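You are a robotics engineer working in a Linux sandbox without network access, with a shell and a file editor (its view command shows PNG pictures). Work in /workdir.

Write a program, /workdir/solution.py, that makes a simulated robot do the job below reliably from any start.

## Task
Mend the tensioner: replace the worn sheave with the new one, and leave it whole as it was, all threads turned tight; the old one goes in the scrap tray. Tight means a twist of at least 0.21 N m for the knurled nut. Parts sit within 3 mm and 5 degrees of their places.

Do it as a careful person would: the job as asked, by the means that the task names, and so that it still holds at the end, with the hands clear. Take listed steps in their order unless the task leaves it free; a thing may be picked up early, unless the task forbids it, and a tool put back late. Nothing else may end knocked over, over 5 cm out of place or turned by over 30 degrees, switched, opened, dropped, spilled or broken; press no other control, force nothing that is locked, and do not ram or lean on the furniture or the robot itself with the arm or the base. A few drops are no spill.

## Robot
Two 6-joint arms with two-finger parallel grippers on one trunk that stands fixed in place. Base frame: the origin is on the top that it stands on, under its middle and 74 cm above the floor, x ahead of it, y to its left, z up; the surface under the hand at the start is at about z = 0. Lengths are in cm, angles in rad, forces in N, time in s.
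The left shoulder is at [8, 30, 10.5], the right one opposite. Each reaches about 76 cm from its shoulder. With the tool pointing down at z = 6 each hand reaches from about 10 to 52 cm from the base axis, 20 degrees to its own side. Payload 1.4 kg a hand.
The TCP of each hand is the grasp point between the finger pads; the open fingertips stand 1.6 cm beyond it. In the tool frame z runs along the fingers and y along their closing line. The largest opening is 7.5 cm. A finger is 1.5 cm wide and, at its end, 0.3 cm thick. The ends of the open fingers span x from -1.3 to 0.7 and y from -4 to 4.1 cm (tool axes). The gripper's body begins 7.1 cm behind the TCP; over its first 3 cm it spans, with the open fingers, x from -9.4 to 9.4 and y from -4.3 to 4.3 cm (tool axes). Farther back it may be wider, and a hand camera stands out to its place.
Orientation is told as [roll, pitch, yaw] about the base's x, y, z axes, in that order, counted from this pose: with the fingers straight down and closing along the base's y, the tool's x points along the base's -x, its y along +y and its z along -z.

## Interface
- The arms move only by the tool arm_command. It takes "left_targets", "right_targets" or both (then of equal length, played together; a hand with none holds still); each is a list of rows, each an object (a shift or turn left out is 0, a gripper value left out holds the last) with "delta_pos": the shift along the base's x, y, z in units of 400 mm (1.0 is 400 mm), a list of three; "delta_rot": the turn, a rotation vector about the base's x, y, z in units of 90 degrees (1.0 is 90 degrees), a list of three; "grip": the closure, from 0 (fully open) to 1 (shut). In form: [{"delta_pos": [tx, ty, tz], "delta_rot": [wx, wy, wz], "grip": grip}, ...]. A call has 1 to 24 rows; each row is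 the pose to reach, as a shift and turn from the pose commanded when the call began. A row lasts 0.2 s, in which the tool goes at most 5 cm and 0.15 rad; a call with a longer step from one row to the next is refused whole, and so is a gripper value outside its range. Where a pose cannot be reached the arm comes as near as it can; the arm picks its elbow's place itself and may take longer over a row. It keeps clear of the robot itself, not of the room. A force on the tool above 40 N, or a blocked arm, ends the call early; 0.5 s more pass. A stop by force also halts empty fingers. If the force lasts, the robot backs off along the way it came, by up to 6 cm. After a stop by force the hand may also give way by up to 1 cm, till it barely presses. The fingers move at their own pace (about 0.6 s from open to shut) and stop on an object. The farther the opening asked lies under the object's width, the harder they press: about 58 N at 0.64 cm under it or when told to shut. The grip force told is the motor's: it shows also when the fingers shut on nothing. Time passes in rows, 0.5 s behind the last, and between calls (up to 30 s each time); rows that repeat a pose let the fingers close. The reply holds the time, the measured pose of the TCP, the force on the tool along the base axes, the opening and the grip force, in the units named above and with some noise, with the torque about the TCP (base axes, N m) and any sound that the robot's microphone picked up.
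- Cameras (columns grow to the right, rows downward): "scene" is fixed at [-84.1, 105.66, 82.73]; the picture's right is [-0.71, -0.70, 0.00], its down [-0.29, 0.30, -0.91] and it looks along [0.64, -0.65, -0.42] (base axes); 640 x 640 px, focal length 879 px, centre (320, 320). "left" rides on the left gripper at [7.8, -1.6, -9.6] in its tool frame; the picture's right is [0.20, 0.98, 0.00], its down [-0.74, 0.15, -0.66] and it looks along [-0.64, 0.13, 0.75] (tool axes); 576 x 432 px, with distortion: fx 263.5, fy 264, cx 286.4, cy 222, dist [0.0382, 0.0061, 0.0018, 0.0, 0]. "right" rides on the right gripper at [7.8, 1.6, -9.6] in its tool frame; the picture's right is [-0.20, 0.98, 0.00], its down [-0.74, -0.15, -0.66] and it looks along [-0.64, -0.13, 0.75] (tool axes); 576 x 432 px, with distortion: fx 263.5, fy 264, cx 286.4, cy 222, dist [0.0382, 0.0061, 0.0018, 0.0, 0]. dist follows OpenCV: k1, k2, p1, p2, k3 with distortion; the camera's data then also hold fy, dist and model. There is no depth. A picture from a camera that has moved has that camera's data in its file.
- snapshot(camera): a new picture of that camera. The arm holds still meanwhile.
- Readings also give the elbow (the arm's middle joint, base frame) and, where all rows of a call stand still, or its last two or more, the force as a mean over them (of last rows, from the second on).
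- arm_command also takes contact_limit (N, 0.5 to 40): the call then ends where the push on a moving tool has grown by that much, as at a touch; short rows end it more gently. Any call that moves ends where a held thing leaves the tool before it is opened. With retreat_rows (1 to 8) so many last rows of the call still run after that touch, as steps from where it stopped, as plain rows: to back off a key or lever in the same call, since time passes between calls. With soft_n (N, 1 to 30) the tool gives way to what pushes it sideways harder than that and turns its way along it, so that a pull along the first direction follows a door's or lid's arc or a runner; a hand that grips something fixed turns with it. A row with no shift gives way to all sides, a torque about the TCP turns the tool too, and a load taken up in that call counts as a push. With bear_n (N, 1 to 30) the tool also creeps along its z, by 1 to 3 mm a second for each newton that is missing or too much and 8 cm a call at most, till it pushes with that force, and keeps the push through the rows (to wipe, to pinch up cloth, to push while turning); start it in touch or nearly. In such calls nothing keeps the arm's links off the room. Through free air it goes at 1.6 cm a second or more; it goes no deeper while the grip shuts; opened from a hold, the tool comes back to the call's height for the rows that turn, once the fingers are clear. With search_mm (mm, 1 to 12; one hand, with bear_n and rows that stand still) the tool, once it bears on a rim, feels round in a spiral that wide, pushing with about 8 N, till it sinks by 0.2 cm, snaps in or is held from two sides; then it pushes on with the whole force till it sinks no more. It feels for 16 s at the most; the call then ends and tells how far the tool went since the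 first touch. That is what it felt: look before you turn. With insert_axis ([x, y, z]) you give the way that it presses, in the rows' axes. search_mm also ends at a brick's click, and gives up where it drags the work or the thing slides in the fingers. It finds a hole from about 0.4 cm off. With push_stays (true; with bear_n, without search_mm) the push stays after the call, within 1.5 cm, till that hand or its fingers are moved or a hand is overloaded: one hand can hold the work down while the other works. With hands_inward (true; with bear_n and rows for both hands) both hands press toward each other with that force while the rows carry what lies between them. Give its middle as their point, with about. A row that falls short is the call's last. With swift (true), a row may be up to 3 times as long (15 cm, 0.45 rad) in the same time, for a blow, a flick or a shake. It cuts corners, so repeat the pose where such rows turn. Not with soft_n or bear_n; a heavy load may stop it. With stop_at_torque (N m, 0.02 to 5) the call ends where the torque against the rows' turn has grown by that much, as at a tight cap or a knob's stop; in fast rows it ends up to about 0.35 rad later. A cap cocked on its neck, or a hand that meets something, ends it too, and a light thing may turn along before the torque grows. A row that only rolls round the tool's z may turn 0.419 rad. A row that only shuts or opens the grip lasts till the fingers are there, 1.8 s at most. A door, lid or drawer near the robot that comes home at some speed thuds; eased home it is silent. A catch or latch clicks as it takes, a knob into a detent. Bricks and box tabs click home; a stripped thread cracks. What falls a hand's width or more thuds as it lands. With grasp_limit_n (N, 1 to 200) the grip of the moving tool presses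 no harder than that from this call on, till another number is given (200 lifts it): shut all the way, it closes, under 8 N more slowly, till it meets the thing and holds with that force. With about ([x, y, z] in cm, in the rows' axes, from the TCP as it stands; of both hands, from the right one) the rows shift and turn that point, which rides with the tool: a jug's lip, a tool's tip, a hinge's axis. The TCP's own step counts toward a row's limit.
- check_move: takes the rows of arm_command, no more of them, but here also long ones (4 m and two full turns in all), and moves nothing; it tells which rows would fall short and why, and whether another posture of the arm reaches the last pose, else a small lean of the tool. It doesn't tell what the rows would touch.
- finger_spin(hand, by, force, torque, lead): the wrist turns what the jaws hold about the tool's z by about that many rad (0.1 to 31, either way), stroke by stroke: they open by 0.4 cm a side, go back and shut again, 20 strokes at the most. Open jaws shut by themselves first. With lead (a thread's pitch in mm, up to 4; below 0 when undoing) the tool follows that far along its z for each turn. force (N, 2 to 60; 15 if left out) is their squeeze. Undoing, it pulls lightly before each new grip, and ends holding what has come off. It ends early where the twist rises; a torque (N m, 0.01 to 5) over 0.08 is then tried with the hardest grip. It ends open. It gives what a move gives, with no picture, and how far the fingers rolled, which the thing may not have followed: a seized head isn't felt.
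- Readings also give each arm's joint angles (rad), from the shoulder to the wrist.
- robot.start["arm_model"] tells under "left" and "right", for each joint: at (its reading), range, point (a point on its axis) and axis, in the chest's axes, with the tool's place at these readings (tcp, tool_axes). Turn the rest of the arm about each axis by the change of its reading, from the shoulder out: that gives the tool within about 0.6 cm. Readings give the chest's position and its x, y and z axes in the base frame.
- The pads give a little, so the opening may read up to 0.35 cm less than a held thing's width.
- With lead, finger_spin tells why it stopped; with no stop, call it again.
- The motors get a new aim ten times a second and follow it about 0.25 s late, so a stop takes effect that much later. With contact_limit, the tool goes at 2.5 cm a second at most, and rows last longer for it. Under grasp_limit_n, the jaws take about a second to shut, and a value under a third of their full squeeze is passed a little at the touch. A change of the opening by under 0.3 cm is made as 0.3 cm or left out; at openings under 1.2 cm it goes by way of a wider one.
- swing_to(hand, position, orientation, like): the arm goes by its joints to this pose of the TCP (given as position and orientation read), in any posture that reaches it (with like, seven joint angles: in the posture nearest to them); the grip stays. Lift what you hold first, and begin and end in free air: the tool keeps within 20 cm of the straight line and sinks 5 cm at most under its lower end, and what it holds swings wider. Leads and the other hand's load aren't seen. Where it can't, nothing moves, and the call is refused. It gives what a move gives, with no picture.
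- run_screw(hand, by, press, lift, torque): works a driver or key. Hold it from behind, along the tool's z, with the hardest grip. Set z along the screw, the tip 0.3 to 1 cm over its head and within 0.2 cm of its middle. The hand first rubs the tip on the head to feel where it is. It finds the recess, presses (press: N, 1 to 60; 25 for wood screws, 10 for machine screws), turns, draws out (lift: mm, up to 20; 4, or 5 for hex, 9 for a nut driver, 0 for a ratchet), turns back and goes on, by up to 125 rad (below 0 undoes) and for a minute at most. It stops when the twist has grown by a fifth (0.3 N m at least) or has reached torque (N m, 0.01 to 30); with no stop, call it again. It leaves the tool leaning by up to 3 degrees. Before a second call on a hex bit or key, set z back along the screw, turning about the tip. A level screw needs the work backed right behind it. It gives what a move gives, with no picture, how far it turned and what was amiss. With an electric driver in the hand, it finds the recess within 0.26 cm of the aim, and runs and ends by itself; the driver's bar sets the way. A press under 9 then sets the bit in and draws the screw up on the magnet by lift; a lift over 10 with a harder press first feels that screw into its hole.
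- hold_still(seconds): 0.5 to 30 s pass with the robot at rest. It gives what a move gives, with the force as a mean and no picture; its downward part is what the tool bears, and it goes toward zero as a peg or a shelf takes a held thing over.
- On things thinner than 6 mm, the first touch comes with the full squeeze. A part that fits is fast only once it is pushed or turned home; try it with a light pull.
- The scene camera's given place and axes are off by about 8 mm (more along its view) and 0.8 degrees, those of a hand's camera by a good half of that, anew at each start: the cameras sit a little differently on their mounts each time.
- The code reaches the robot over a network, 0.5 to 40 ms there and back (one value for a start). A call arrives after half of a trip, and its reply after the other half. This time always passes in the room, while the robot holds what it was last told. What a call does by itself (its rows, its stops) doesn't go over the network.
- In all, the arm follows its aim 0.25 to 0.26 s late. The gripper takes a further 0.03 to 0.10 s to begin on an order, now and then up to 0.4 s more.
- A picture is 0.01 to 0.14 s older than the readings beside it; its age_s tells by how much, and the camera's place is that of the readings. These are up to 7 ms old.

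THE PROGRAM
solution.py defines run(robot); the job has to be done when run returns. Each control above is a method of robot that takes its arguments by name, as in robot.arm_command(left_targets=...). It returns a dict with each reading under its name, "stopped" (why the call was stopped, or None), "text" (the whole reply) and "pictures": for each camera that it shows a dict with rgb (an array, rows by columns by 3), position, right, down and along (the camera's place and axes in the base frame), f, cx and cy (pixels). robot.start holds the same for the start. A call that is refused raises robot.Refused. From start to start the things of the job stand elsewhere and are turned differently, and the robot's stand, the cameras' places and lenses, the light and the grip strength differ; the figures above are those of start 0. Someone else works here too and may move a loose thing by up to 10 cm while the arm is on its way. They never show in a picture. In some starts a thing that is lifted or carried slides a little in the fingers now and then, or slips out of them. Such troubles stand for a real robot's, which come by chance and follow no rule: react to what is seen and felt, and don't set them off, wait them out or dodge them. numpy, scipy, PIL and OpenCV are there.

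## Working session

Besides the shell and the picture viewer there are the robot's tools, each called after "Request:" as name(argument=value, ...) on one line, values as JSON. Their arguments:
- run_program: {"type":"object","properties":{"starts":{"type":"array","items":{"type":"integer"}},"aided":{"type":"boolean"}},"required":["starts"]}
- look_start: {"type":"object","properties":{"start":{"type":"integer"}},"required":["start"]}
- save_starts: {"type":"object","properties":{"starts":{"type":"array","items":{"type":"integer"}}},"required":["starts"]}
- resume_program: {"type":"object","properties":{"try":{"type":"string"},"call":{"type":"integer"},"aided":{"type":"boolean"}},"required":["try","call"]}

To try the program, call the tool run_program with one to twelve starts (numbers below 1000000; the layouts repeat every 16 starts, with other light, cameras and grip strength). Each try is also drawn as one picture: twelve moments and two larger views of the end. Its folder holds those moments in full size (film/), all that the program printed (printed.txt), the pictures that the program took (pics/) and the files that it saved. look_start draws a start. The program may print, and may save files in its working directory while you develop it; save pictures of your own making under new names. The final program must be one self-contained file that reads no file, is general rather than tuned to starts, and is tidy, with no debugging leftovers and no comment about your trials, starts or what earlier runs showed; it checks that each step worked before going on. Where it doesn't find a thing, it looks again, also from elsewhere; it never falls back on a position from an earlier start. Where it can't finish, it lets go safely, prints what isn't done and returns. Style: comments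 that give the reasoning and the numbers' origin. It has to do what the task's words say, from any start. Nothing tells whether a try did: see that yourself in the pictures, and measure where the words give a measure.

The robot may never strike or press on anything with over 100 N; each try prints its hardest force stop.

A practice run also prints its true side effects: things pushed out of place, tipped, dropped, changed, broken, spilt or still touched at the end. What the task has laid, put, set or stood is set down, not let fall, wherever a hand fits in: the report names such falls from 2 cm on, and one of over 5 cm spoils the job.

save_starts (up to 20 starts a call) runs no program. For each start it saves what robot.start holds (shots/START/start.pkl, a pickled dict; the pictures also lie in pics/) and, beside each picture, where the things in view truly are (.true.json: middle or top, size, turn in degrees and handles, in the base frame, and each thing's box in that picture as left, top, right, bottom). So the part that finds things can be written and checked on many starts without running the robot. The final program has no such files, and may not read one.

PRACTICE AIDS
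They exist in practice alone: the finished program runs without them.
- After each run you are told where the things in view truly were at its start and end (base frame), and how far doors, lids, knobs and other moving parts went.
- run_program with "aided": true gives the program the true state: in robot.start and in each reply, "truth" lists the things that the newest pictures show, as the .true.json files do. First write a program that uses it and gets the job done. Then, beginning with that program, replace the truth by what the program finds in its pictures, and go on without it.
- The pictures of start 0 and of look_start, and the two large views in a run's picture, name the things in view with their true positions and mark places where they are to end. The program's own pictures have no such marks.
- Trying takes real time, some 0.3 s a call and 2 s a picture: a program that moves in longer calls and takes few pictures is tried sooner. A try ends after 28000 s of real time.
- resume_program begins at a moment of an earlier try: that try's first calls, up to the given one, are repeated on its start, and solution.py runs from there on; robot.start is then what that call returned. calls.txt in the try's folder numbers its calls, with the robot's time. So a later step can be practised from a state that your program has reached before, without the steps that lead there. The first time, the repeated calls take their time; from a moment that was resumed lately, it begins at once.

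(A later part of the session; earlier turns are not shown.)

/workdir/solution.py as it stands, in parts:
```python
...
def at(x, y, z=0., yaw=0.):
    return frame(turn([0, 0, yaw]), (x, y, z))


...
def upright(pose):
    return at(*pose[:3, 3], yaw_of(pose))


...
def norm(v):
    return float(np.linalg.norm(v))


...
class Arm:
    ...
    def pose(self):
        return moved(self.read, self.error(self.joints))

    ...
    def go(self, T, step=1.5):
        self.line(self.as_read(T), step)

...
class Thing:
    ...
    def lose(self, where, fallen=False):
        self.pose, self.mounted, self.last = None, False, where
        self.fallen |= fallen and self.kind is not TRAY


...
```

```bash
cd /workdir; sed -n 1,300p src/f_job.py
```

```text
# ---------------------------------------------------------------- the job
# The hand leans outward by one of the first three, and so reaches 40, 45 or 49 cm at that height. The others
# serve in tight places. Beyond -40 degrees the gripper's body would meet the bench, and beyond 42 the camera.
LEANS = np.array([8, 14, 20, 0, -10, -20, 30, -30, -40, 42]) * DEG
SPINS = np.array([0, 30, -30, 60, -60, 90, -90, 15, -15, 45, -45, 75, -75, 105, -105]) * DEG
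PRESS = 0.35        # an aim this far below a touch presses with 4 N
TIGHT = 0.38        # N m over the joints' friction: 0.21 asked, plus four times the reading's noise
PARK, SCRAP, SEAT = 'on the bench', 'in the scrap tray', 'on the tensioner'


def excess(lean):
    """By how much a lean goes beyond what the hand can do over the bench."""
    return lean - np.clip(lean, LEANS.min(), LEANS.max())


class Job:
    def __init__(self, robot):
        self.arms = [Arm(robot, 'right'), Arm(robot, 'left')]
        self.bench = Bench()
        self.todo = ['find the tensioner and its worn sheave', 'replace the sheave']

    # -- getting about
    def rise(self, arm, step=1.5):
        if arm.lowest(arm.pose) < CROSS_Z - 0.7:
            arm.go(arm.aloft(arm.pose), step)

    def rest(self, arm):
        if not arm.resting:
            self.rise(arm)
            arm.cross(arm.outlook(-25 * DEG * arm.inward, 22))
            arm.resting = True

    def travel(self, arm, T, opening=None):
        for other in self.arms:
            if other is not arm:
                self.rest(other)
        arm.resting = False
        self.rise(arm)
        arm.cross(T, opening)

    def settle(self, arm, wanted, tolerance, *free):
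        """Brings the hand to the pose that `wanted` gives, which may change with each picture."""
        for _ in range(4):
            for _ in range(4):      # friction swallows the first corrections
                if arm.off(wanted()) > 0.7 * tolerance:
                    arm.steer(wanted())
                if norm(gap(arm.read, arm.aim)[:3]) > 1.5:      # in free air it lags by under half of that
                    arm.send([arm.read])
                    raise Mishap('something blocks the hand')
            self.watch(arm, *free)
            if arm.off(wanted()) < tolerance:
                return
        if arm.off(wanted()) > 0.5:
            raise Mishap('the hand does not get to its place')

    def watch(self, arm, *free):
        """Looks, and makes sure that the held part and the free things are where they should be."""
        before = [thing.pose for thing in free]
        self.bench.look(arm, *free)
        if arm.held and arm.opening < arm.held.kind.width - 0.8:
            raise Mishap(f'the {arm.held.name} has left the fingers')
        for thing, pose in zip(free, before):
            if not thing.mounted and not thing.seen:
                thing.lose(pose, fallen=True)       # it may have been knocked over
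            if thing.pose is None or not thing.mounted and apart(pose, thing.pose, 4) > 2:
                raise Mishap(f'the {thing.name} is not where it was')

    # -- finding things
    def outlooks(self, arm):
        """Views that cover all that a hand reaches, the middle of the bench first."""
        return [arm.outlook(heading * DEG * arm.inward, radius)
                for heading, radius in ((68, 16), (28, 16), (-12, 16), (-50, 16), (-20, 28), (20, 28), (55, 28))]

    def outlook_on(self, arm, point, short):
        """A view from `short` cm before a point."""
        return arm.outlook(np.clip(arm.heading(point), -SWEEP, SWEEP), np.clip(arm.radius(point) - short, 16, 33))

    def find_tensioner(self, arm):
        """Gives the hand's position as seen from the tensioner, and as read."""
        views = self.outlooks(arm)
        if self.bench.things:       # the farther apart the two hands stay, the better they tell its bearing
            views = [arm.outlook(heading * DEG * arm.inward, 16) for heading in (28, 48)]
            views += [self.outlook_on(arm, self.bench.plate.pose[:, 3], short) for short in (14, 8)] + self.outlooks(arm)
        for T in views:
            self.travel(arm, T, 7.5)
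            seen = self.bench.spot_tensioner(arm)
            arm.fit_mount()
            if seen is not None:
                return seen, arm.read[:2, 3]
        raise Mishap('the tensioner is nowhere to be seen')

    def survey(self):
        """Finds the tensioner and its worn sheave, and learns each arm's errors on it while looking round."""
        bench = self.bench
        self.find_tensioner(self.arms[0])
        bench.anchor(*zip(*[self.find_tensioner(arm) for arm in self.arms]))
        sheaves = [t for stack in bench.stacks for t in stack[::2]]
        brown = np.zeros(len(sheaves))
        for arm in self.arms[::-1]:
            for T in [self.outlook_on(arm, bench.plate.pose[:, 3], short) for short in (16, 8)] + self.outlooks(arm)[:4]:
                self.travel(arm, T)
                self.glance(arm)
                brown += bench.brownness(arm, sheaves)
        DBG.note('brown', brown)
        if brown.max() < 10:
            raise Mishap('no sheave looks worn')
        worn = sheaves[brown.argmax()]
        worn.name, worn.kind = 'worn sheave', WORN
        return True

    def glance(self, arm):
        self.bench.look(arm)
        self.bench.note_bare(arm)

    def search(self, thing):
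        """Looks for a missing thing: round its last place, then everywhere, nearest first."""
        views = [(arm, T) for arm in self.arms for T in self.outlooks(arm)]
        if thing.last is not None:
            point = thing.last[:, 3]
            views.sort(key=lambda view: norm(view[1][:2, 3] - point[:2]))
            for arm, short in product(self.nearest(point), (8, 16, 0)):
                if thing.pose is None:
                    self.peer(arm, self.outlook_on(arm, point, short), thing)
        for view in views:
            if thing.pose is None:
                thing.last = None
                self.peer(*view, thing)
        if thing.pose is None:
            thing.lose(None, fallen=True)
            raise Mishap(f'the {thing.name} is nowhere to be seen')
        return True

    def peer(self, arm, T, thing):
        """Looks for the thing from a pose. A drawing on the leaflet would seem to move when the camera does."""
        self.travel(arm, T, None if arm.held else 7.5)
        self.glance(arm)
        if thing.pose is not None:
            first = thing.pose
            arm.cross(arm.outlook(arm.heading(T[:, 3]), arm.radius(T[:, 3]) + (5 if arm.radius(T[:, 3]) < 22 else -5)))
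            self.bench.look(arm, thing)
            if thing.pose is not None and norm(gap(first, thing.pose)[:3]) > 2.5:
                thing.lose(first)

    # -- planning
    def nearest(self, *points):
        return sorted(self.arms, key=lambda arm: max(map(arm.radius, points)))

    def has_room(self, arm, thing, stance, grip, opening):
        """Whether the hand can come straight down to its grip on the thing, and go up again, clear of all else."""
        hand, skin = stance @ grip, hand_skin(opening)
        if any(apart(hand, pose) < 3 for pose in arm.barred):
            return False
        leaflet = max(self.bench.plate.pose[0, 3] + LEAFLET, hand[0, 3] + 6)        # its foot; it leans back
        fingers, bulk = apply(hand, skin[skin[:, 2] > -7]), apply(hand, skin[skin[:, 2] <= -7])
        # The fingers are known to the millimetre; the bulk behind them and the wrist's motor are not.
        for piece, radius, room in ((fingers, 0, 0.15), (bulk, 0, 1), ([arm.wrist(hand)], MOTOR, 1)):
            points = np.concatenate([piece + dz * UP for dz in (0, 2, 5)])
            if ((points[:, 0] - points[:, 2] / 2).max() + radius > leaflet
                    or self.bench.clearance(points, thing).min() < radius + room):
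                return False
        # A steep lean is needed near the bench only.
        lift = min(CROSS_Z - thing.kind.bottom(stance), 6 if -hand[2, 2] < np.cos(25 * DEG) else CROSS_Z)
        return arm.gets_to(hand, lift, opening)

    def stances(self, arm, thing, grip, pose, any_yaw=False):
        """Turnings of the thing, put at a pose, in which the hand has room with this grip."""
        straight = arm.heading(pose[:, 3]) - yaw_of(pose @ grip)
        for yaw in straight + SPINS if any_yaw or thing.kind.round else [0]:
            turned = moved(pose, np.r_[0, 0, 0, yaw * UP])
            if self.has_room(arm, thing, turned, grip, thing.kind.opening):
                yield turned

    def holds(self, arm, kind, pose, plain):
        """Stances and grips for a part at a pose, the best first: all, or only the `plain` ones."""
        turned = [facing(pose, arm.heading(pose[:, 3]) + spin) for spin in SPINS] if kind.round else [pose]
        # The bar can be taken from either side and, at a pinch, off its middle.
        shifts = [[np.eye(4)]] if kind.round else [[at(x, 0, 0, yaw) for yaw in (0, np.pi)] for x in (0, 3, -3)]
        for sides, rank in product(shifts[:1] if plain else shifts, range(3 if plain else len(LEANS))):
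            for stance, side in product(turned, sides):
                # A part that is not upright is taken leaning so that the hand can turn it up as far as may be.
                roll = np.arctan2(stance[2, 0], stance[2, 2])
                quarters = int(wrap(roll + 45 * DEG) // (90 * DEG))
                leans = sorted(LEANS, key=lambda lean: abs(excess(wrap(lean - quarters * 90 * DEG))))
                if abs(stance[2, 1]) < 0.6:     # else one finger would have to get under it
                    yield stance, side @ kind.grip(leans[rank], quarters)

    def way(self, thing, start, goal):
        """An arm, grip and stance to take the thing at `start` such that it can be put at `goal`, if one is given."""
        kind = thing.kind
        floor = kind.bottom(start)
        for arm in self.nearest(start[:, 3], (start if goal is None else goal)[:, 3]):
            for stance, grip in self.holds(arm, kind, start, goal is not None):
                points = apply(grip, hand_skin(kind.opening))
                if (kind.solid.distance(points).min() > 0.1 and apply(stance, points)[:, 2].min() > floor + 0.1
                        and self.has_room(arm, thing, stance, grip, kind.opening)
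                        and (goal is None or next(self.stances(arm, thing, grip, goal), None) is not None)):
                    return arm, grip, stance
        return None

    def parking(self, arm, thing, grip, goal):
        """A free place on the bench from which the held thing can go on to `goal`; as nearly upright as the hand gets it."""
        bench, kind = self.bench, thing.kind
        closing, fingers = grip[:3, 1], grip[:3, 2]
        lean = np.arctan2(fingers @ np.cross(closing, UP), -fingers[2])
        attitude = frame(turn(excess(lean) * closing))
        attitude[2, 3] = -kind.bottom(attitude)
        room = 8 if abs(excess(lean)) > 5 * DEG else 3.5        # a part that is left to tip over has to be taken leaning again
        # Near its seat, but such that a push of 10 cm leaves it in reach and clear of the robot and the leaflet.
        spots = GROUND[::4, ::4][bench.bare[::4, ::4]]
        radius, mast, seat = (np.linalg.norm(spots - point, axis=1) for point in (arm.foot, 0, thing.seat[:2, 3]))
        cramped = np.maximum([21 - radius, radius - 36, 21 - mast, spots[:, 0] - thing.seat[0, 3], abs(spots[:, 1]) - 48], 0)
        for x, y in spots[np.argsort(seat + 5 * cramped.sum(0))]:
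            if bench.clearance(np.array([(x, y, 0.6)]), thing)[0] < kind.half.min() + room:
                continue
            for pose in self.stances(arm, thing, grip, at(x, y) @ attitude, any_yaw=True):
                skin = apply(pose, kind.solid.skin)
                if (bench.clearance(skin, thing).min() > room and ROBOT.distance(skin).min() > 1.5
                        and ROBOT.distance(apply(pose @ grip, hand_skin(0))).min() > 3
                        and bench.is_bare(kind, upright(pose)) and self.way(thing, at(x, y, 0, yaw_of(pose)), goal)):
                    return pose
                if kind.round:
                    break
        raise Mishap(f'there is no room for the {thing.name}')

    # -- taking
    def approach(self, arm, thing, grip, opening):
        """Brings the hand to 2.2 cm above a pose in the thing's frame."""
        hand = thing.pose @ grip
        arm.barred.append(hand)     # if the arm does not get there, the next try goes otherwise
        self.travel(arm, arm.aloft(hand), opening)
        if arm.lowest(hand) + 6 < CROSS_Z:
            arm.go(raised(hand, 6))
        arm.barred.pop()
        self.watch(arm, thing)
        self.settle(arm, lambda: raised(thing.pose @ grip, 2.2), 0.25, thing)

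    def take(self, thing, arm, grip, stance):
        thing.pose = stance
        self.approach(arm, thing, grip, thing.kind.opening)
        self.settle(arm, lambda: thing.pose @ grip, 0.15, thing)
        if thing.kind is NUT and thing.mounted:
            self.unscrew(arm, thing, grip)
        else:
            self.shut(arm, thing)
        # The closing fingers have centred and squared the part.
        pose = inv(arm.pose) @ thing.pose
        square = inv(grip)
        square[[0, 2], 3] = pose[[0, 2], 3]
        thing.pose, thing.mounted, thing.fallen, arm.held = square, False, False, thing
        self.rise(arm, 0.6)
        self.watch(arm)

    def shut(self, arm, thing):
        arm.grip(0)
        if abs(arm.opening - thing.kind.width + 0.1) > 0.45:
            arm.grip(thing.kind.opening)
            raise Mishap(f'the fingers missed the {thing.name}')

    def shoves(self, thing):
        """Ways to get a part that no grip fits into the open with the shut fingertips, the best first: an arm,
        the hand's pose in the part's frame, and the stroke. They push from behind or else drag it by its top."""
        kind, axis = thing.kind, thing.pose[:3, 2] * (1, 1, 0)
        skin, middle = apply(thing.pose, kind.solid.skin), apply(thing.pose, kind.height / 2 * UP)
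        top = skin[np.linalg.norm(skin - middle, axis=1) < kind.half.min() + 0.8, 2].max()
        near_top = skin[skin[:, 2] > top - 0.8] - middle

        def crowding(way):
            points = np.concatenate([skin + s * way + 0.3 * UP for s in (1, 2, 3, 4)])
            return np.exp(-np.minimum(self.bench.clearance(points, thing), ROBOT.distance(points))).sum()

        if norm(axis) > 0.85:       # on edge: it tips over, at best onto its underside
            ways = [-axis / norm(axis), axis / norm(axis)]
        else:
            ways = sorted((turn(yaw * DEG * UP)[:, 0] for yaw in range(0, 360, 30)), key=crowding)[:4]
        for behind, way, arm, lean, spin in product((1, 0), ways, self.nearest(middle), LEANS, SPINS):
            # The tips are 1.2 wide and taper, so 1.5 behind the part they come down clear of it.
            back = behind * (1.5 - (near_top @ way)[abs(near_top @ np.cross(way, UP)) < 2].min())
            hand = arm.over(at(*middle - back * way, arm.heading(middle) + spin) @ kind.grip(lean), top - 0.6 * behind)
            if all(self.has_room(arm, thing, at(*s * way) @ thing.pose, inv(thing.pose) @ hand, 0) for s in (0, 2, 4)):
                yield arm, inv(thing.pose) @ arm.over(hand, top), 4 * way

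    def shove(self, thing):
        plan = None if thing.mounted else next(self.shoves(thing), None)
        if plan is None:
            self.unbar()
            if not thing.mounted:       # a new look may place it otherwise
                thing.lose(thing.pose)
            raise Mishap(f'no hand can get at the {thing.name}')
        arm, grip, stroke = plan
        DBG.note('drag', stroke, grip[:3, 3], (thing.pose @ grip)[:3, 2], arm.spin(thing.pose @ grip) / DEG)
        self.approach(arm, thing, grip, 0)
        top = arm.lowest(thing.pose @ grip)
        arm.go(raised(thing.pose @ grip, 1), 0.5)
        self.sink(arm, top - 0.2, top + 0.3)
        arm.line(raised(arm.aim, -PRESS))
        arm.barred.append(arm.pose)     # if the part stays, the next shove is another
        thing.lose(at(*stroke) @ thing.pose, fallen=True)
        arm.line(at(*stroke) @ arm.aim, 0.4)

    # -- putting
```

```bash
cd /workdir; sed -n 301,610p src/f_job.py
```

```text
    def holding(self, arm, pose):
        """The hand's pose that has the held part at a pose."""
        return pose @ inv(arm.held.pose)

    def lower(self, arm, z):
        """Aims the held part straight down at a height, looks, and gives the height that it has come to."""
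        arm.steer(raised(arm.pose, z - (arm.pose @ arm.held.pose)[2, 3]), 0.3)
        self.watch(arm)
        return (arm.pose @ arm.held.pose)[2, 3]

    def let_go(self, arm, mounted):
        thing = arm.held
        arm.send([arm.read])        # a pressing hand would spring down as it opens
        arm.grip(thing.kind.opening)
        thing.pose, thing.mounted, arm.held = arm.pose @ thing.pose, mounted, None

    def set_down(self, arm, goal, floor, *free):
        """Puts the held part on the bench or, with that among the free things, in the tray."""
        thing = arm.held

        def above(dz):
            return lambda: arm.over(self.holding(arm, goal()), floor + dz)

        self.travel(arm, arm.aloft(above(0)()))
        arm.go(above(6)())
        self.watch(arm, *free)
        self.settle(arm, above(4), 0.4, *free)
        if not free and self.bench.clearance(apply(goal(), thing.kind.solid.skin), thing).min() < 1.5:
            raise Mishap(f'the place for the {thing.name} is no longer free')
        self.settle(arm, above(1.2), 0.3)
        self.sink(arm, floor - 0.8, floor + 0.8)
        DBG.note('touch at', arm.lowest(arm.pose) - floor, arm.pose[:2, 3])
        if arm.lowest(arm.pose) > floor + 0.6:
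            raise Mishap(f'something is under the {thing.name}')
        self.let_go(arm, False)
        if tilt_of(goal()) < 5 * DEG:
            thing.pose = at_height(upright(thing.pose), floor)
            arm.go(raised(arm.pose, 4.5), 0.7)
            self.watch(arm, thing)
        else:
            DBG.note('turned to', tilt_of(goal()) / DEG)
            thing.lose(thing.pose, fallen=True)
            self.rise(arm, 0.7)

    def wiggle(self, arm):
        """Feels round with the pressed part: 0.45 cm outdoes the joints' friction and a miss of 0.15."""
        centre = arm.aim
        radii = 0.45 * np.minimum(np.arange(2, 24) / 16, 1)
        arm.send([moved(centre, np.r_[r * np.cos(0.9 * k), r * np.sin(0.9 * k), 0, 0, 0, 1.2 * DEG * np.sin(2.1 * k)])
                  for k, r in enumerate(radii)] + [centre] * 2)
        self.watch(arm)
        return (arm.pose @ arm.held.pose)[2, 3]

    def sink(self, arm, z, top):
        """Lowers the hand or its part to a height, unless it touches below `top`: after a step of 0.2 cm that the
        hand hardly follows it presses with under 4 N, and a spacer swings in the fingers only from 6 N on."""
        arm.line(raised(arm.aim, -0.7), 0.35)       # takes up the joints' friction
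        for _ in range(int((arm.lowest(arm.pose) - z) / 0.2) + 6):
            before = arm.read[2, 3]
            if arm.lowest(arm.pose) < z or before - arm.aim[2, 3] > 1:      # down, or blocked with 10 N
                break
            arm.send([raised(arm.aim, -0.2)])
            if before - arm.read[2, 3] < 0.07 and arm.lowest(arm.pose) < top:
                break

    def enter(self, arm, seat):
        """Gets the held part onto its post. The bores leave 0.11 cm, less than the joints' friction, which
        however repeats: so after a miss the same dip is made again, shifted by what it missed. If that
        fails too, the dips search round, first along the camera's view, in which it sees least well."""
        rim = arm.held.kind.rim
        depth = 0.16 if arm.held.kind is NUT else 0.4        # a nut's thread begins 0.3 inside
        if rim < STUD_TOP:
            self.settle(arm, lambda: self.holding(arm, at_height(seat, STUD_TOP + 0.7)), 0.2)
        self.settle(arm, lambda: self.holding(arm, at_height(seat, rim + 1)), 0.08)
        for x, y in 0.13 * np.array([(0, 0), (1, 0), (-1, 0), (0, 1), (0, -1), (2, 0), (-2, 0), (0, 0)]):
            above = arm.aim
            self.sink(arm, rim - depth - 0.1, rim + 0.3)
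            self.watch(arm)
            if (arm.pose @ arm.held.pose)[2, 3] < rim - depth:
                return
            miss = gap(arm.pose @ arm.held.pose, seat @ at(x, y)) * (1, 1, 0, 1, 1, 1)
            DBG.note('missed by', miss)
            arm.line(moved(above, miss), 0.4)
            self.watch(arm)
        raise Mishap(f'the {arm.held.name} does not go on its post')

    def mount(self, arm, seat):
        thing, home = arm.held, seat[2, 3]
        self.travel(arm, self.holding(arm, at_height(seat, CROSS_Z)))
        self.watch(arm)
        self.enter(arm, seat)
        if thing.kind is NUT:
            self.screw_on(arm, thing)
        else:
            z = self.lower(arm, home - PRESS)
            for _ in range(3):
                if z > home + 0.2:
                    self.lower(arm, home - PRESS)
                    z = self.wiggle(arm)
            if z > home + 0.2:
                raise Mishap(f'the {thing.name} sticks on its post')
            self.let_go(arm, True)
            thing.pose = seat
        arm.go(raised(arm.pose, 3), 0.7)
        self.watch(arm, thing)
        if not thing.seen or abs(thing.pose[2, 3] - home) > 0.2:
            raise Mishap(f'the {thing.name} is not down on its seat')
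        thing.pose = thing.seat

    # -- the nuts
    def round_nut(self, arm, nut, grip, spin, dz=0.):
        """The hand's pose on the nut, turned about the stud. The hand leans, so the wrist alone can't do this."""
        return at(*nut.seat[:2, 3], nut.pose[2, 3] + dz, arm.heading(nut.seat[:, 3]) + spin) @ grip

    def span(self, arm, nut, grip):
        """How far to either side the hand can turn the nut, even at the stud's top."""
        dz = STUD_TOP + 0.4 - nut.pose[2, 3]
        for span in np.array([92, 80, 65, 50]) * DEG:
            if all(arm.reaches(self.round_nut(arm, nut, grip, side * span, dz)) for side in (-1, 1)):
                return span
        return 35 * DEG

    def stroke(self, arm, nut, grip, end, dz, **options):
        """Turns the hand about the stud: swiftly, unless it is to stop at a torque."""
        start, step = arm.spin(arm.pose), (8 if options else 16) * DEG
        spins = np.linspace(start, end, int(abs(end - start) / step) + 2)[1:]
        aims = [arm.as_read(self.round_nut(arm, nut, grip, spin, dz)) for spin in spins]
        return arm.send(aims + aims[-1:], **options or {'swift': True})

    def regrip(self, arm, nut, grip, spin, sag):
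        """Takes the nut anew at another spin. Gives the sag, by which strokes have to be aimed too high."""
        if arm.opening < NUT.opening - 0.5:
            arm.grip(NUT.opening)
        self.stroke(arm, nut, grip, spin, sag)
        low = self.round_nut(arm, nut, grip, spin)[2, 3] - arm.pose[2, 3]
        if abs(low) > 0.15:
            sag = np.clip(sag + low, -0.3, 1.)
            arm.go(self.round_nut(arm, nut, grip, spin, sag))
        self.shut(arm, nut)
        return sag

    def unscrew(self, arm, nut, grip):
        """Ends with the freed nut in the fingers. Its thread is 6 turns of 0.125 cm long."""
        span, sag = self.span(arm, nut, grip), 0.2
        self.stroke(arm, nut, grip, -span / 2, sag)
        self.watch(arm)
        for _ in range(int(9 * np.pi / span)):
            sag = self.regrip(arm, nut, grip, -span, sag)
            if nut.pose[2, 3] < NUT_Z + 0.5:
                self.stroke(arm, nut, grip, span, sag)
            else:
                # A nut that is pressed jams at the thread's end, so the last turns lift a little.
                # Then a pull of 9 N tells whether it is off.
                z = arm.pose[2, 3]
                self.stroke(arm, nut, grip, span, sag + 0.2, stop_at_torque=0.3)
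                spin = arm.spin(arm.pose)
                arm.go(self.round_nut(arm, nut, grip, spin, sag + 0.9), 0.25)
                if arm.pose[2, 3] > z + 0.4:
                    nut.pose = upright(arm.pose @ inv(grip))
                    return
                arm.go(self.round_nut(arm, nut, grip, spin, sag))
            self.watch(arm, nut)
            DBG.note('nut z', nut.pose[2, 3])
        arm.grip(NUT.opening)
        raise Mishap(f'the {nut.name} does not come off')

    def screw_on(self, arm, nut):
        """Runs the held nut, which sits on the stud's end, down and tightens it. Ends with open fingers."""
        grip, held = NUT.grip(np.arccos(-arm.pose[2, 2])), inv(nut.pose)
        held = at(0, 0, 0, -yaw_of(held)) @ held
        nut.pose, nut.mounted, arm.held = at_height(nut.seat, (arm.pose @ nut.pose)[2, 3]), True, None
        span, sag, friction = self.span(arm, nut, grip), 0.2, []
        self.stroke(arm, nut, held, -span, -0.3, stop_at_torque=0.3)
        for _ in range(int(10 * np.pi / span)):
            self.watch(arm, nut)
            DBG.note('nut z', nut.pose[2, 3], arm.torque)
            sag = self.regrip(arm, nut, grip, span, sag)
            left = nut.pose[2, 3] - NUT_Z
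            press = 0.45 if left > 0.55 else 0.1        # till the thread has surely caught
            if self.stroke(arm, nut, grip, -span, sag - press, **{'stop_at_torque': 0.15} if left < 0.2 else {}):
                friction.append(abs(arm.torque))
                continue
            self.watch(arm, nut)
            if nut.pose[2, 3] < NUT_Z + 0.15 and self.tighten(arm, nut, grip, sag, np.median(friction or [0.1])):
                arm.go(self.round_nut(arm, nut, grip, arm.spin(arm.pose), sag))
                arm.grip(NUT.opening)
                return
        arm.grip(NUT.opening)
        raise Mishap(f'the {nut.name} does not run down')

    def tighten(self, arm, nut, grip, sag, friction):
        """The twist grows by 0.08 N m in 3 degrees, and the fingers would slip at 0.75."""
        self.regrip(arm, nut, grip, 20 * DEG, sag)
        twists = [0]
        for spin in np.arange(17, -20, -3) * DEG:
            arm.send([arm.as_read(self.round_nut(arm, nut, grip, spin, sag))] * 2)
            twists.append(arm.torque - friction)
            DBG.note('twist', arm.torque, friction)
            if np.mean(twists[-2:]) > TIGHT:
                return True
        return np.mean(twists[-5:]) > 0.28      # weak fingers slip sooner; five readings leave less doubt

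    # -- whole moves
    def goal(self, thing, place):
        return at_height(self.bench.tray.pose, TRAY_FLOOR) if place is SCRAP else thing.seat

    def carry(self, thing, place):
        """One leg of a part's way. Tells whether it has arrived; if no one hand can do it, it is put down between them."""
        bench = self.bench
        arm = next((arm for arm in self.arms if arm.held is thing), None)
        for missing in [thing] + [bench.tray] * (place is SCRAP):
            if missing.pose is None:
                self.search(missing)
        goal = self.goal(thing, place)
        # A part that has fallen, or is still in hand after a mishap, may sit askew, so it is put down and taken anew.
        onward = place is not PARK and not thing.fallen and (arm is None or place is SCRAP)
        if arm is None:
            way = onward and self.way(thing, thing.pose, goal)
            if not way:
                onward, way = False, self.way(thing, thing.pose, None)
            if not way:
                if place is SCRAP and TRAY.margin((inv(goal) @ thing.pose)[None, :2, 3])[0] < -WORN.radius:
                    print('The worn sheave has fallen into the tray and is left as it lies.')
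                    return True
                self.shove(thing)
                return False
            arm = way[0]
            self.take(thing, *way)
        grip = inv(thing.pose)
        stance = next(self.stances(arm, thing, grip, goal), None) if onward else None
        if stance is None:
            spot = self.parking(arm, thing, grip, goal)
            self.set_down(arm, lambda: spot, 0)
            return place is PARK and not thing.fallen
        if place is SEAT:
            self.mount(arm, stance)
        else:
            self.set_down(arm, lambda: at(*bench.tray.pose[:2, 3], TRAY_FLOOR, yaw_of(stance)), TRAY_FLOOR, bench.tray)
        return True

    def persist(self, step, *args):
        """Repeats a step until it tells that it is done. A part that has tumbled may need a dozen legs and looks."""
        self.unbar()
        for _ in range(16):
            try:
                if step(*args):
                    return
            except Mishap as mishap:
                print(f'Trying again: {mishap}.')
                self.recover()
        raise Mishap(f'it did not work to {self.todo[0]}')

    def unbar(self):
        for arm in self.arms:
            arm.barred = []

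    def recover(self):
        for arm in self.arms:
            if arm.lowest(arm.pose) < 5:        # something unseen may be in the way, so the next try goes otherwise
                arm.barred.append(arm.pose)
            if arm.held and arm.opening < arm.held.kind.width - 0.8:
                arm.held.lose(upright(arm.pose @ arm.held.pose), fallen=True)
                arm.held = None

    def mend(self):
        bench = self.bench
        self.persist(self.survey)
        # Nothing is taken apart before all that the job needs is found.
        self.todo[0] = 'find the new sheave and the scrap tray'
        self.persist(lambda: self.search(bench.new) and self.search(bench.tray))
        stack, worn = next((stack, t) for stack in bench.stacks for t in stack if t.kind is WORN)
        bench.new.seat = worn.seat
        above = bench.nuts + [bench.bar] + stack[:stack.index(worn):-1]
        steps = [(t, PARK) for t in above] + [(worn, SCRAP)] + [(t, SEAT) for t in [bench.new] + above[::-1]]
        self.steps(steps)

    def steps(self, steps):
        while steps:
            self.todo = [f'put the {thing.name} {place}' for thing, place in steps]
            DBG.step(self, steps)
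            self.persist(self.carry, *steps.pop(0))

    def withdraw(self):
        """Takes the hands away. What one still holds goes to a free place or, failing that, onto what is below."""
        for arm in self.arms:
            with suppress(Mishap):
                if arm.held:
                    spot = self.parking(arm, arm.held, inv(arm.held.pose), None)
                    self.set_down(arm, lambda: spot, 0)
            with suppress(Mishap):
                if arm.held:
                    self.sink(arm, -0.8, CROSS_Z)
                    if arm.lowest(arm.pose) > -0.6:     # else there is no bench
                        self.let_go(arm, False)
            with suppress(Mishap):
                self.rest(arm)


def run(robot):
    job = Job(robot)
    try:
        job.mend()
    except Exception as trouble:        # whatever it is, the hands have to let go and get clear
        print(f'Given up: {trouble}. Not done: {"; ".join(job.todo)}.')
    job.withdraw()
```

```bash
cd /workdir; grep -n "DROP" runs/049_start41026/log.txt | tail -3; awk '/DROP pushed/{n=NR} {a[NR]=$0} END{for(i=n;i<n+70;i++) print substr(a[i],1,260)}' runs/049_start41026/log.txt | grep -v "  spot" | head -60; cat dev/mastpush.py
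```

```text
1084:DROP pushed -13.0 6.8
1382:DROP pushed -72.0 6.6
1677:DROP pushed 87.0 7.5
DROP pushed 87.0 7.5
   [505] t=946.6 l pos [ 1.66  9.54 13.61] spin -80 lag [-0.   -0.09 -0.2 ] [-0.4  0.  -0.2] F [-0.6  0.6 -1. ] w 0.0 43.6   
   [506] t=951.9 l pos [11.06 14.31 15.02] spin 0 lag [ 0.04 -0.25  0.01] [-0.2 -0.  -0.1] F [ 3.9 -3.   1.5] w 7.5 0.0   
   [507] t=952.6 l pos [11.05 14.29 15.  ] spin 0 lag [ 0.03 -0.27 -0.  ] [-0.3  0.  -0.1] F [ 1.5 -0.2  1.1] w 7.5 0.0   
      truth: knurled nut [0.0, 8.5, 0.7] y-120.0 t0
  look 137 [508] l pos [11.08 14.26 15.08] surprise [-0.    0.04  0.05] [-0.   0.   0.1] sd 0.07 94/101 | new sheave 97/98 [ 9.4  12.45  0.  ]
   [509] t=965.8 l pos [12.5   9.98 15.07] spin 0 lag [-0.06  0.19  0.07] [0.5 0.1 0. ] F [ 0.3  1.8 -1.1] w 7.5 0.0   
  look 138 [510] l pos [12.51  9.94 15.04] surprise [-0.02  0.03  0.01] [-0.  0.  0.] sd 0.06 142/153 | new sheave 77/77 [ 9.4  12.48  0.  ] | right nut 27/35 [-0.02  7.88 -0.67] tilt 4
def print(*a,**k): _say('!!!',*a,**k,file=_log,flush=True)
def exp(robot):
    seed=int(os.getcwd().split('start')[-1]); rng=np.random.default_rng(seed)
    job=Job(robot); b=job.bench; job.persist(job.survey); job.todo=['x']
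    _p('PLATE',b.plate.pose[:3,3],np.degrees(yaw_of(b.plate.pose))); _say('plate',b.plate.pose[:2,3],round(np.degrees(yaw_of(b.plate.pose)),1))
    job.persist(lambda: job.search(b.new) and job.search(b.tray))
    nut=b.nuts[seed%2]; job.persist(job.carry,nut,PARK); ok=n=0
    for cycle in range(12):
        if n==5: break
        th=rng.uniform(-100,100)*DEG; u=np.array([np.cos(th),np.sin(th),0]); rt=rng.uniform(6.5,9.5); goal=at(*13*u)
        if b.clearance(np.array([13*u+.5*UP,rt*u+.5*UP]),nut).min()<3.5: continue
        way=job.way(nut,nut.pose,goal)
        if not way: continue
        try:
            job.take(nut,*way); arm=way[0]
            st=next(job.stances(arm,nut,inv(nut.pose),goal)); job.set_down(arm,lambda:st,0)
            def shoves(thing):
                kind=thing.kind; middle=apply(thing.pose,kind.height/2*UP); top=kind.height
                for L in np.arange(13-rt,2,-.5):
                  for arm,lean,spin in product(job.nearest(middle),LEANS,SPINS):
                    hand=arm.over(at(*middle+2.9*u,arm.heading(middle)+spin)@kind.grip(lean),top-.6)
                    if all(job.has_room(arm,thing,at(*-s*u)@thing.pose,inv(thing.pose)@hand,0) for s in (0,2,L+.9)):
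                        yield arm,inv(thing.pose)@arm.over(hand,top),-(L+.9)*u
            job.shoves=shoves
            try: job.shove(nut)
            finally: del job.shoves
        except (Mishap,StopIteration) as m: print('setup failed',m); job.recover()
        _p('DROP pushed',np.degrees(th).round(),round(rt,1)); n+=1
        try: job.persist(job.carry,nut,PARK); ok+=1; _p('RECOVERED')
        except Mishap as m: print('Given up',m); break
    _say('recovered',ok,'of',n)
    job.withdraw()
    _p('END real',round(time.time()-DBG.t0),'cpu',round(time.process_time()))
```

```bash
cd /workdir; sed -n '1677,$p' runs/049_start41026/log.txt | grep -v "  spot" | cut -c1-280 | sed -n 8,34p; grep -n "ROBOT" -A8 src/c_shapes.py | head -40
```

```text
  look 138 [510] l pos [12.51  9.94 15.04] surprise [-0.02  0.03  0.01] [-0.  0.  0.] sd 0.06 142/153 | new sheave 77/77 [ 9.4  12.48  0.  ] | right nut 27/35 [-0.02  7.88 -0.67] tilt 4
   [511] t=980.9 l pos [ 0.19  8.88 13.72] spin 0 lag [-0.04  0.05 -0.02] [-0.3 -0.1  0.1] F [ 1.8 -2.4  2.8] w 4.4 0.1   
   [512] t=982.6 l pos [0.24 8.77 7.36] spin 0 lag [ 0.   -0.07 -0.04] [-0.1 -0.2  0.2] F [-1.3 -0.3  1.5] w 4.4 0.1   
  look 139 [513] l pos [0.28 8.64 7.36] surprise [-0.04 -0.04 -0.03] [ 0.1 -0.  -0.3] sd 0.09 72/82 | new sheave 76/81 [ 9.49 12.27  0.  ] | right nut 50/52 [ 0.17  7.86 -0.09] tilt 1
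   [514] t=999.3 l pos [0.43 8.87 4.55] spin -1 lag [ 0.02 -0.13  0.43] [ 0.1 -0.5  0.4] F [-0.7  0.   1.1] w 4.4 0.1   ["left hand out of reach, approached as far as the arm can: row 5 (row 5: the arm would meet the robot's body; short by 0.3 cm and 0.0 rad)"]
   [515] t=1000.0 l pos [0.46 8.86 4.49] spin -1 lag [-0.01 -0.01  0.37] [ 0.3 -0.2  0.3] F [0.1 1.1 1.3] w 4.4 0.0   ["left hand out of reach, approached as far as the arm can: row 1 (row 1: the arm would meet the robot's body; short by 0.3 cm and 0.0 rad)"]
   [516] t=1000.7 l pos [0.46 8.86 4.49] spin -1 lag [-0.01 -0.01  0.37] [ 0.3 -0.2  0.3] F [-1.1  0.3  1.4] w 4.4 0.2   ["left hand out of reach, approached as far as the arm can: row 1 (row 1: the arm would meet the robot's body; short by 0.4 cm and 0.0 rad)"]
   [517] t=1001.4 l pos [0.46 8.87 4.48] spin -1 lag [-0.01  0.    0.36] [ 0.3 -0.2  0.3] F [-1.6  0.8  0.7] w 4.4 0.1   ["left hand out of reach, approached as far as the arm can: row 1 (row 1: the arm would meet the robot's body; short by 0.4 cm and 0.0 rad)"]
  look 140 [518] l pos [0.49 8.8  4.47] surprise [-0.03 -0.03 -0.03] [ 0.1 -0.2 -0.2] sd 0.09 61/72 | new sheave 98/109 [ 9.49 12.29  0.  ] | scrap tray 63/68 [ 22.72 -33.35   0.  ] yaw 77.5 | right nut 55/58 [ 0.24  8.1  -0.01] tilt 2
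   [519] t=1015.5 l pos [0.48 8.89 4.43] spin -1 lag [-0.   -0.2   0.27] [-0.1  0.2  0. ] F [-1.8  0.8  1.2] w 4.4 0.1   ["left hand out of reach, approached as far as the arm can: row 1 (row 1: the arm would meet the robot's body; short by 0.4 cm and 0.0 rad)"]
   [520] t=1016.3 l pos [0.48 8.89 4.43] spin -1 lag [-0.03 -0.13  0.27] [-0.   0.2  0.1] F [-0.9  0.5  1. ] w 4.4 0.0   ["left hand out of reach, approached as far as the arm can: row 1 (row 1: the arm would meet the robot's body; short by 0.3 cm and 0.0 rad)"]
   [521] t=1017.2 l pos [0.47 8.89 4.41] spin -1 lag [-0.04 -0.13  0.25] [-0.   0.2  0.1] F [-1.3  1.   0.3] w 4.4 0.1   ["left hand out of reach, approached as far as the arm can: row 2 (row 2: the arm would meet the robot's body; short by 0.3 cm and 0.0 rad)"]
   [522] t=1017.9 l pos [0.47 8.89 4.41] spin -1 lag [-0.04 -0.13  0.25] [-0.   0.2  0.1] F [-1.   0.9 -0.2] w 4.4 0.1   ["left hand out of reach, approached as far as the arm can: row 1 (row 1: the arm would meet the robot's body; short by 0.3 cm and 0.0 rad)"]
  look 141 [523] l pos [0.51 8.83 4.43] surprise [-0.03 -0.02 -0.02] [ 0.  -0.1 -0.2] sd 0.09 60/74 | new sheave 96/110 [ 9.49 12.3   0.  ] | scrap tray 67/68 [ 23.01 -33.94   0.  ] yaw 74.6 | right nut 56/58 [ 0.21  8.   -0.04] tilt 1
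   [524] t=1033.7 l pos [0.53 8.93 4.29] spin -1 lag [ 0.13 -0.07  2.36] [-0.1  0.2 -0. ] F [-0.5 -0.4  0.7] w 4.4 0.0   ["left hand out of reach, approached as far as the arm can: row 1 (row 1: the arm would meet the robot's body; short by 0.6 cm and 0.0 rad)"]
!!! Trying again: the left arm stopped: out of reach.
   [525] t=1035.1 l pos [0.42 8.85 6.08] spin -1 lag [-0.3  -0.17 -7.65] [-0.4  0.  -0.2] F [ 0.9 -1.1 -2.4] w 4.4 0.0   ["left hand out of reach, approached as far as the arm can: row 2 (row 2: the arm would meet the robot's body; short by 0.9 cm and 0.0 rad)"]
!!! Trying again: the left arm stopped: out of reach.
!!! Trying again: no hand can get at the right nut.
   [526] t=1045.7 l pos [0.43 8.85 6.14] spin -1 lag [-0.17 -0.1  -7.59] [-0.1  0.  -0. ] F [ 0.6  1.1 -1.3] w 4.4 0.2   ["left hand out of reach, approached as far as the arm can: row 1 (row 1: the arm would meet the robot's body; short by 1.2 cm and 0.0 rad)"]
!!! Trying again: the left arm stopped: out of reach.
   [527] t=1046.4 l pos [0.42 8.85 6.14] spin -1 lag [-0.19 -0.1  -7.59] [-0.2  0.1  0. ] F [ 0.6 -0.2 -1.9] w 4.4 0.1   ["left hand out of reach, approached as far as the arm can: row 1 (row 1: the arm would meet the robot's body; short by 1.3 cm and 0.0 rad)"]
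!!! Trying again: the left arm stopped: out of reach.
   [528] t=1047.1 l pos [0.42 8.85 6.15] spin -1 lag [-0.18 -0.1  -7.58] [-0.1  0.  -0. ] F [ 0.7  0.5 -0.6] w 4.4 0.1   ["left hand out of reach, approached as far as the arm can: row 1 (row 1: the arm would meet the robot's body; short by 1.3 cm and 0.0 rad)"]
!!! Trying again: the left arm stopped: out of reach.
   [529] t=1047.8 l pos [0.42 8.85 6.15] spin -1 lag [-0.18 -0.1  -7.58] [-0.1  0.  -0. ] F [ 0.6 -0.6 -1. ] w 4.4 0.0   ["left hand out of reach, approached as far as the arm can: row 1 (row 1: the arm would meet the robot's body; short by 1.2 cm and 0.0 rad)"]
!!! Trying again: the left arm stopped: out of reach.
95:ROBOT = Solid([(0, 0, 0, 8, 5.5, 0, GREY), (0, 0, 8, 14, 4.5, 0, GREY)] + [(6, y, 0, 17, 6.2, 0, GREY) for y in (-30, 30)],
96-              [(box(3, 3, 11, 12) + box(3, 3, 51, 52, x=-14), GREY)] + [(box(4, 10.5, 0, .5, 6, y), GREY) for y in (-30, 30)])
97-
98-# Cuts through a finger, from the tip up: near x, far x, z, then its outer and inner face at the near
99-# and at the far edge (from the pad's plane).
100-FINGER_CUTS = [(.62, -.59, 1.49, .27, 0, .27, 0), (.63, -2.89, -1.2, .74, .06, .36, .06),
101-               (.64, -4.1, -2.5, 1.27, .37, .67, .17), (.65, -5.8, -4.88, 2.25, .45, 1., .05),
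102-               (.65, -6., -5.6, 2.45, .6, 2., .6)]
103-TIP = 1.5
```

```bash
cd /workdir; cp -r src dev/src_v9; python - <<'EOF'
p='/workdir/src/f_job.py'
s=open(p).read()
old='''                arm.held.lose(upright(arm.pose @ arm.held.pose), fallen=True)
                arm.held = None

'''
new='''                arm.held.lose(upright(arm.pose @ arm.held.pose), fallen=True)
                arm.held = None
            place = arm.pose[:2, 3]
            if norm(place) < 12:        # this near its mast, the robot may refuse all but a move away from it
                with suppress(Mishap):
                    arm.go(at(*2.5 * place / norm(place), 2.5) @ arm.pose, 0.7)

'''
assert s.count(old)==1
open(p,'w').write(s.replace(old,new))
EOF
cat dev/mkx.sh; sh dev/mkx.sh dev/mastpush.py; python -c "compile(open('solution.py').read(),'s','exec')"; cat dev/drops.py | head -60
```

```text
#!/bin/sh
# usage: mkx.sh experiment.py  (defines exp(robot))
cd /workdir
cat src/a_geometry.py dev/dbg.py src/b_vision.py src/c_shapes.py src/d_arm.py src/e_bench.py src/f_job.py $1 > solution.py
cat >> solution.py <<EOT

def run(robot):
    try: exp(Spy(robot))
    except Exception: print(traceback.format_exc())
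EOT
python -c "compile(open('solution.py').read(),'s','exec')"
P_DROP,MAX_DROPS,KINDS=0.45,4,(NUT,SPACER,BAR,SHEAVE,WORN)
def print(*a,**k): _say('!!!',*a,**k,file=_log,flush=True)
def exp(robot):
    seed=int(os.getcwd().split('start')[-1]); rng=np.random.default_rng(seed)
    job=Job(robot); travel=job.travel; persist=job.persist; st=dict(n=0,armed=False)
    def brought(step,thing=None,place=None):
        if thing is None: return persist(step)
        p=P_DROP*(0.4 if thing.kind in (SHEAVE,WORN) else 1)
        st['armed']=thing.kind in KINDS and st['n']<MAX_DROPS and rng.random()<p
        persist(step,thing,place)
    def travelled(arm,T,opening=None):
        if arm.held and st['armed']:
            st['armed']=False; st['n']+=1; thing=arm.held
            a=arm.pose; x=gap(a,T); d=rng.uniform(0,min(12,norm(x[:3])))
            mid=moved(a,x*d/norm(x[:3]))
            az=rng.uniform(0,6.28); ang=rng.uniform(0,(30 if thing.kind in (NUT,SPACER) else 12))*DEG
            tip=moved(mid,np.r_[0,0,0,ang*np.cos(az),ang*np.sin(az),0])
            tip=arm.over(tip,CROSS_Z)
            arm.go(tip if arm.reaches(tip) else mid)
            on=moved(arm.aim,np.r_[x[:3]/norm(x[:3])*2,0,0,0])
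            _p('DROP',thing.name,(arm.pose@thing.pose)[:3,3],round(ang/DEG))
            arm.send([on],thing.kind.width+0.8); arm.grip(0)
            raise Mishap('dropped on purpose')
        travel(arm,T,opening)
    job.travel,job.persist=travelled,brought
    try: job.mend(); _say('done',st['n'])
    except Mishap as m: print('Given up',m); _say('given up',m,st['n'])
    job.withdraw()
    _p('END real',round(time.time()-DBG.t0),'cpu',round(time.process_time()))
```

Request:
run_program(starts=[41026,41013], aided=true)

```text
start 41026: the program ran to its end; ended at 1233 s after 558 calls; force stops 0; side effects: none; picture: runs/050_start41026/film.png
truly, at the start (base frame, cm): sheave middle [30.5, 0.5, 3.0], turned -90.0 degrees; sheave middle [30.5, -10.5, 3.0], turned -90.0 degrees; sheave middle [30.5, 0.5, 6.3], turned -90.0 degrees; shaft spacer middle [30.5, 0.5, 8.0], turned -90.0 degrees; sheave middle [9.3, 12.9, 1.2], turned -123.0 degrees; shaft spacer middle [30.5, -10.5, 8.0], turned -90.0 degrees; tie bar middle [30.5, -5.0, 9.0], turned -90.0 degrees; knurled nut middle [30.5, 0.5, 10.2], turned -90.0 degrees; knurled nut middle [30.5, -10.5, 10.2], turned -90.0 degrees; worn sheave middle [30.5, -10.5, 6.3], turned -90.0 degrees; scrap top [22.5, -33.6, 0.4], turned -107.0 degrees; scrap tray middle [22.5, -33.6, 1.6], turned -107.0 degrees; sheave grease tin middle [68.0, 40.0, 3.8], turned -131.0 degrees; tensioner leaflet middle [63.3, 7.9, 13.3], turned -90.0 degrees; repair clipboard middle [63.0, -53.0, 0.6], turned -99.0 degrees
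truly, at the end (base frame, cm): sheave middle [30.5, 0.5, 3.0], turned -90.0 degrees; shaft spacer middle [30.5, 0.5, 4.7], turned -90.0 degrees; sheave middle [30.5, -10.5, 3.0], turned -90.0 degrees; shaft spacer middle [30.5, -10.5, 4.7], turned -90.0 degrees; sheave middle [30.5, 0.5, 6.3], turned -90.0 degrees; shaft spacer middle [30.5, 0.5, 8.0], turned -90.0 degrees; sheave middle [9.1, 12.1, 1.2], turned -124.0 degrees; shaft spacer middle [30.5, -10.5, 8.0], turned -90.0 degrees; tie bar middle [30.5, -5.0, 9.0], turned -90.0 degrees; knurled nut middle [30.5, 0.5, 10.2], turned -90.0 degrees; knurled nut middle [29.9, 12.2, 0.7], turned -170.0 degrees; worn sheave middle [30.5, -10.5, 6.3], turned -90.0 degrees; scrap top [22.5, -33.6, 0.4], turned -107.0 degrees; scrap tray middle [22.5, -33.6, 1.6], turned -107.0 degrees; sheave grease tin middle [68.0, 40.0, 3.8], turned -131.0 degrees; repair clipboard middle [63.0, -53.0, 0.6], turned -99.0 degrees
plate [30.73 -5.19] 0.3
recovered 5 of 5

start 41013: the program ran to its end; ended at 391 s after 231 calls; force stops 0; side effects: none; picture: runs/050_start41013/film.png
truly, at the start (base frame, cm): sheave middle [30.5, 10.5, 3.0], turned -90.0 degrees; sheave middle [30.5, -0.5, 3.0], turned -90.0 degrees; sheave middle [30.5, 10.5, 6.3], turned -90.0 degrees; shaft spacer middle [30.5, 10.5, 8.0], turned -90.0 degrees; sheave middle [25.7, 25.6, 1.2], turned 142.0 degrees; shaft spacer middle [30.5, -0.5, 8.0], turned -90.0 degrees; tie bar middle [30.5, 5.0, 9.0], turned -90.0 degrees; knurled nut middle [30.5, 10.5, 10.2], turned -90.0 degrees; knurled nut middle [30.5, -0.5, 10.2], turned -90.0 degrees; worn sheave middle [30.5, -0.5, 6.3], turned -90.0 degrees; scrap tray middle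 [23.2, -23.8, 1.6], turned -76.0 degrees; tensioner leaflet middle [54.4, 2.7, 13.3], turned -108.0 degrees; repair clipboard middle [63.0, -43.0, 0.6], turned -99.0 degrees; sheave grease tin middle [68.0, 50.0, 3.8], turned -131.0 degrees
truly, at the end (base frame, cm): sheave middle [30.5, 10.5, 3.0], turned -90.0 degrees; shaft spacer middle [30.5, 10.5, 4.7], turned -90.0 degrees; sheave middle [30.5, -0.5, 3.0], turned -90.0 degrees; sheave middle [30.5, 10.5, 6.3], turned -90.0 degrees; shaft spacer middle [30.5, 10.5, 8.0], turned -90.0 degrees; sheave middle [25.7, 25.6, 1.2], turned 142.0 degrees; tie bar middle [30.5, 5.0, 9.0], turned -90.0 degrees; knurled nut middle [1.8, -6.3, 0.7], turned -99.0 degrees; worn sheave middle [30.5, -0.5, 6.3], turned -90.0 degrees; scrap top [23.2, -23.8, 0.4], turned -76.0 degrees; scrap tray middle [23.2, -23.8, 1.6], turned -76.0 degrees; sheave grease tin middle [68.0, 50.0, 3.8], turned -131.0 degrees
plate [30.58  4.1 ] 0.5
recovered 0 of 1
```

```bash
cd /workdir; grep -n "DROP\|!!!\|RECOV" runs/050_start41013/log.txt | cut -c1-160 | head -30; ls runs | grep -E "^04[89]"; grep -h "recovered" runs/04[89]*/printed.txt; grep "DROP\|RECOV\|Given" runs/048_start41013/log.txt
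```

```text
225:DROP pushed -78.0 7.4
429:!!! Trying again: the right arm stopped: out of reach.
432:!!! Trying again: the right arm stopped: out of reach.
435:!!! Trying again: the right arm stopped: out of reach.
437:!!! Trying again: no hand can get at the left nut.
440:!!! Trying again: the right arm stopped: out of reach.
443:!!! Trying again: the right arm stopped: out of reach.
446:!!! Trying again: the right arm stopped: out of reach.
449:!!! Trying again: the right arm stopped: out of reach.
452:!!! Trying again: the right arm stopped: out of reach.
455:!!! Trying again: the right arm stopped: out of reach.
458:!!! Trying again: the right arm stopped: out of reach.
461:!!! Trying again: the right arm stopped: out of reach.
464:!!! Trying again: the right arm stopped: out of reach.
467:!!! Trying again: the right arm stopped: out of reach.
470:!!! Trying again: the right arm stopped: out of reach.
473:!!! Trying again: the right arm stopped: out of reach.
475:!!! Given up it did not work to x
048_start41008
048_start41013
048_start41014
048_start41021
049_start41013
049_start41014
049_start41021
049_start41026
recovered 1 of 2
recovered 0 of 1
recovered 3 of 4
recovered 3 of 4
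recovered 5 of 5
recovered 5 of 5
recovered 5 of 5
recovered 4 of 5
DROP pushed -78.0 7.4
!!! Given up it did not work to x
```

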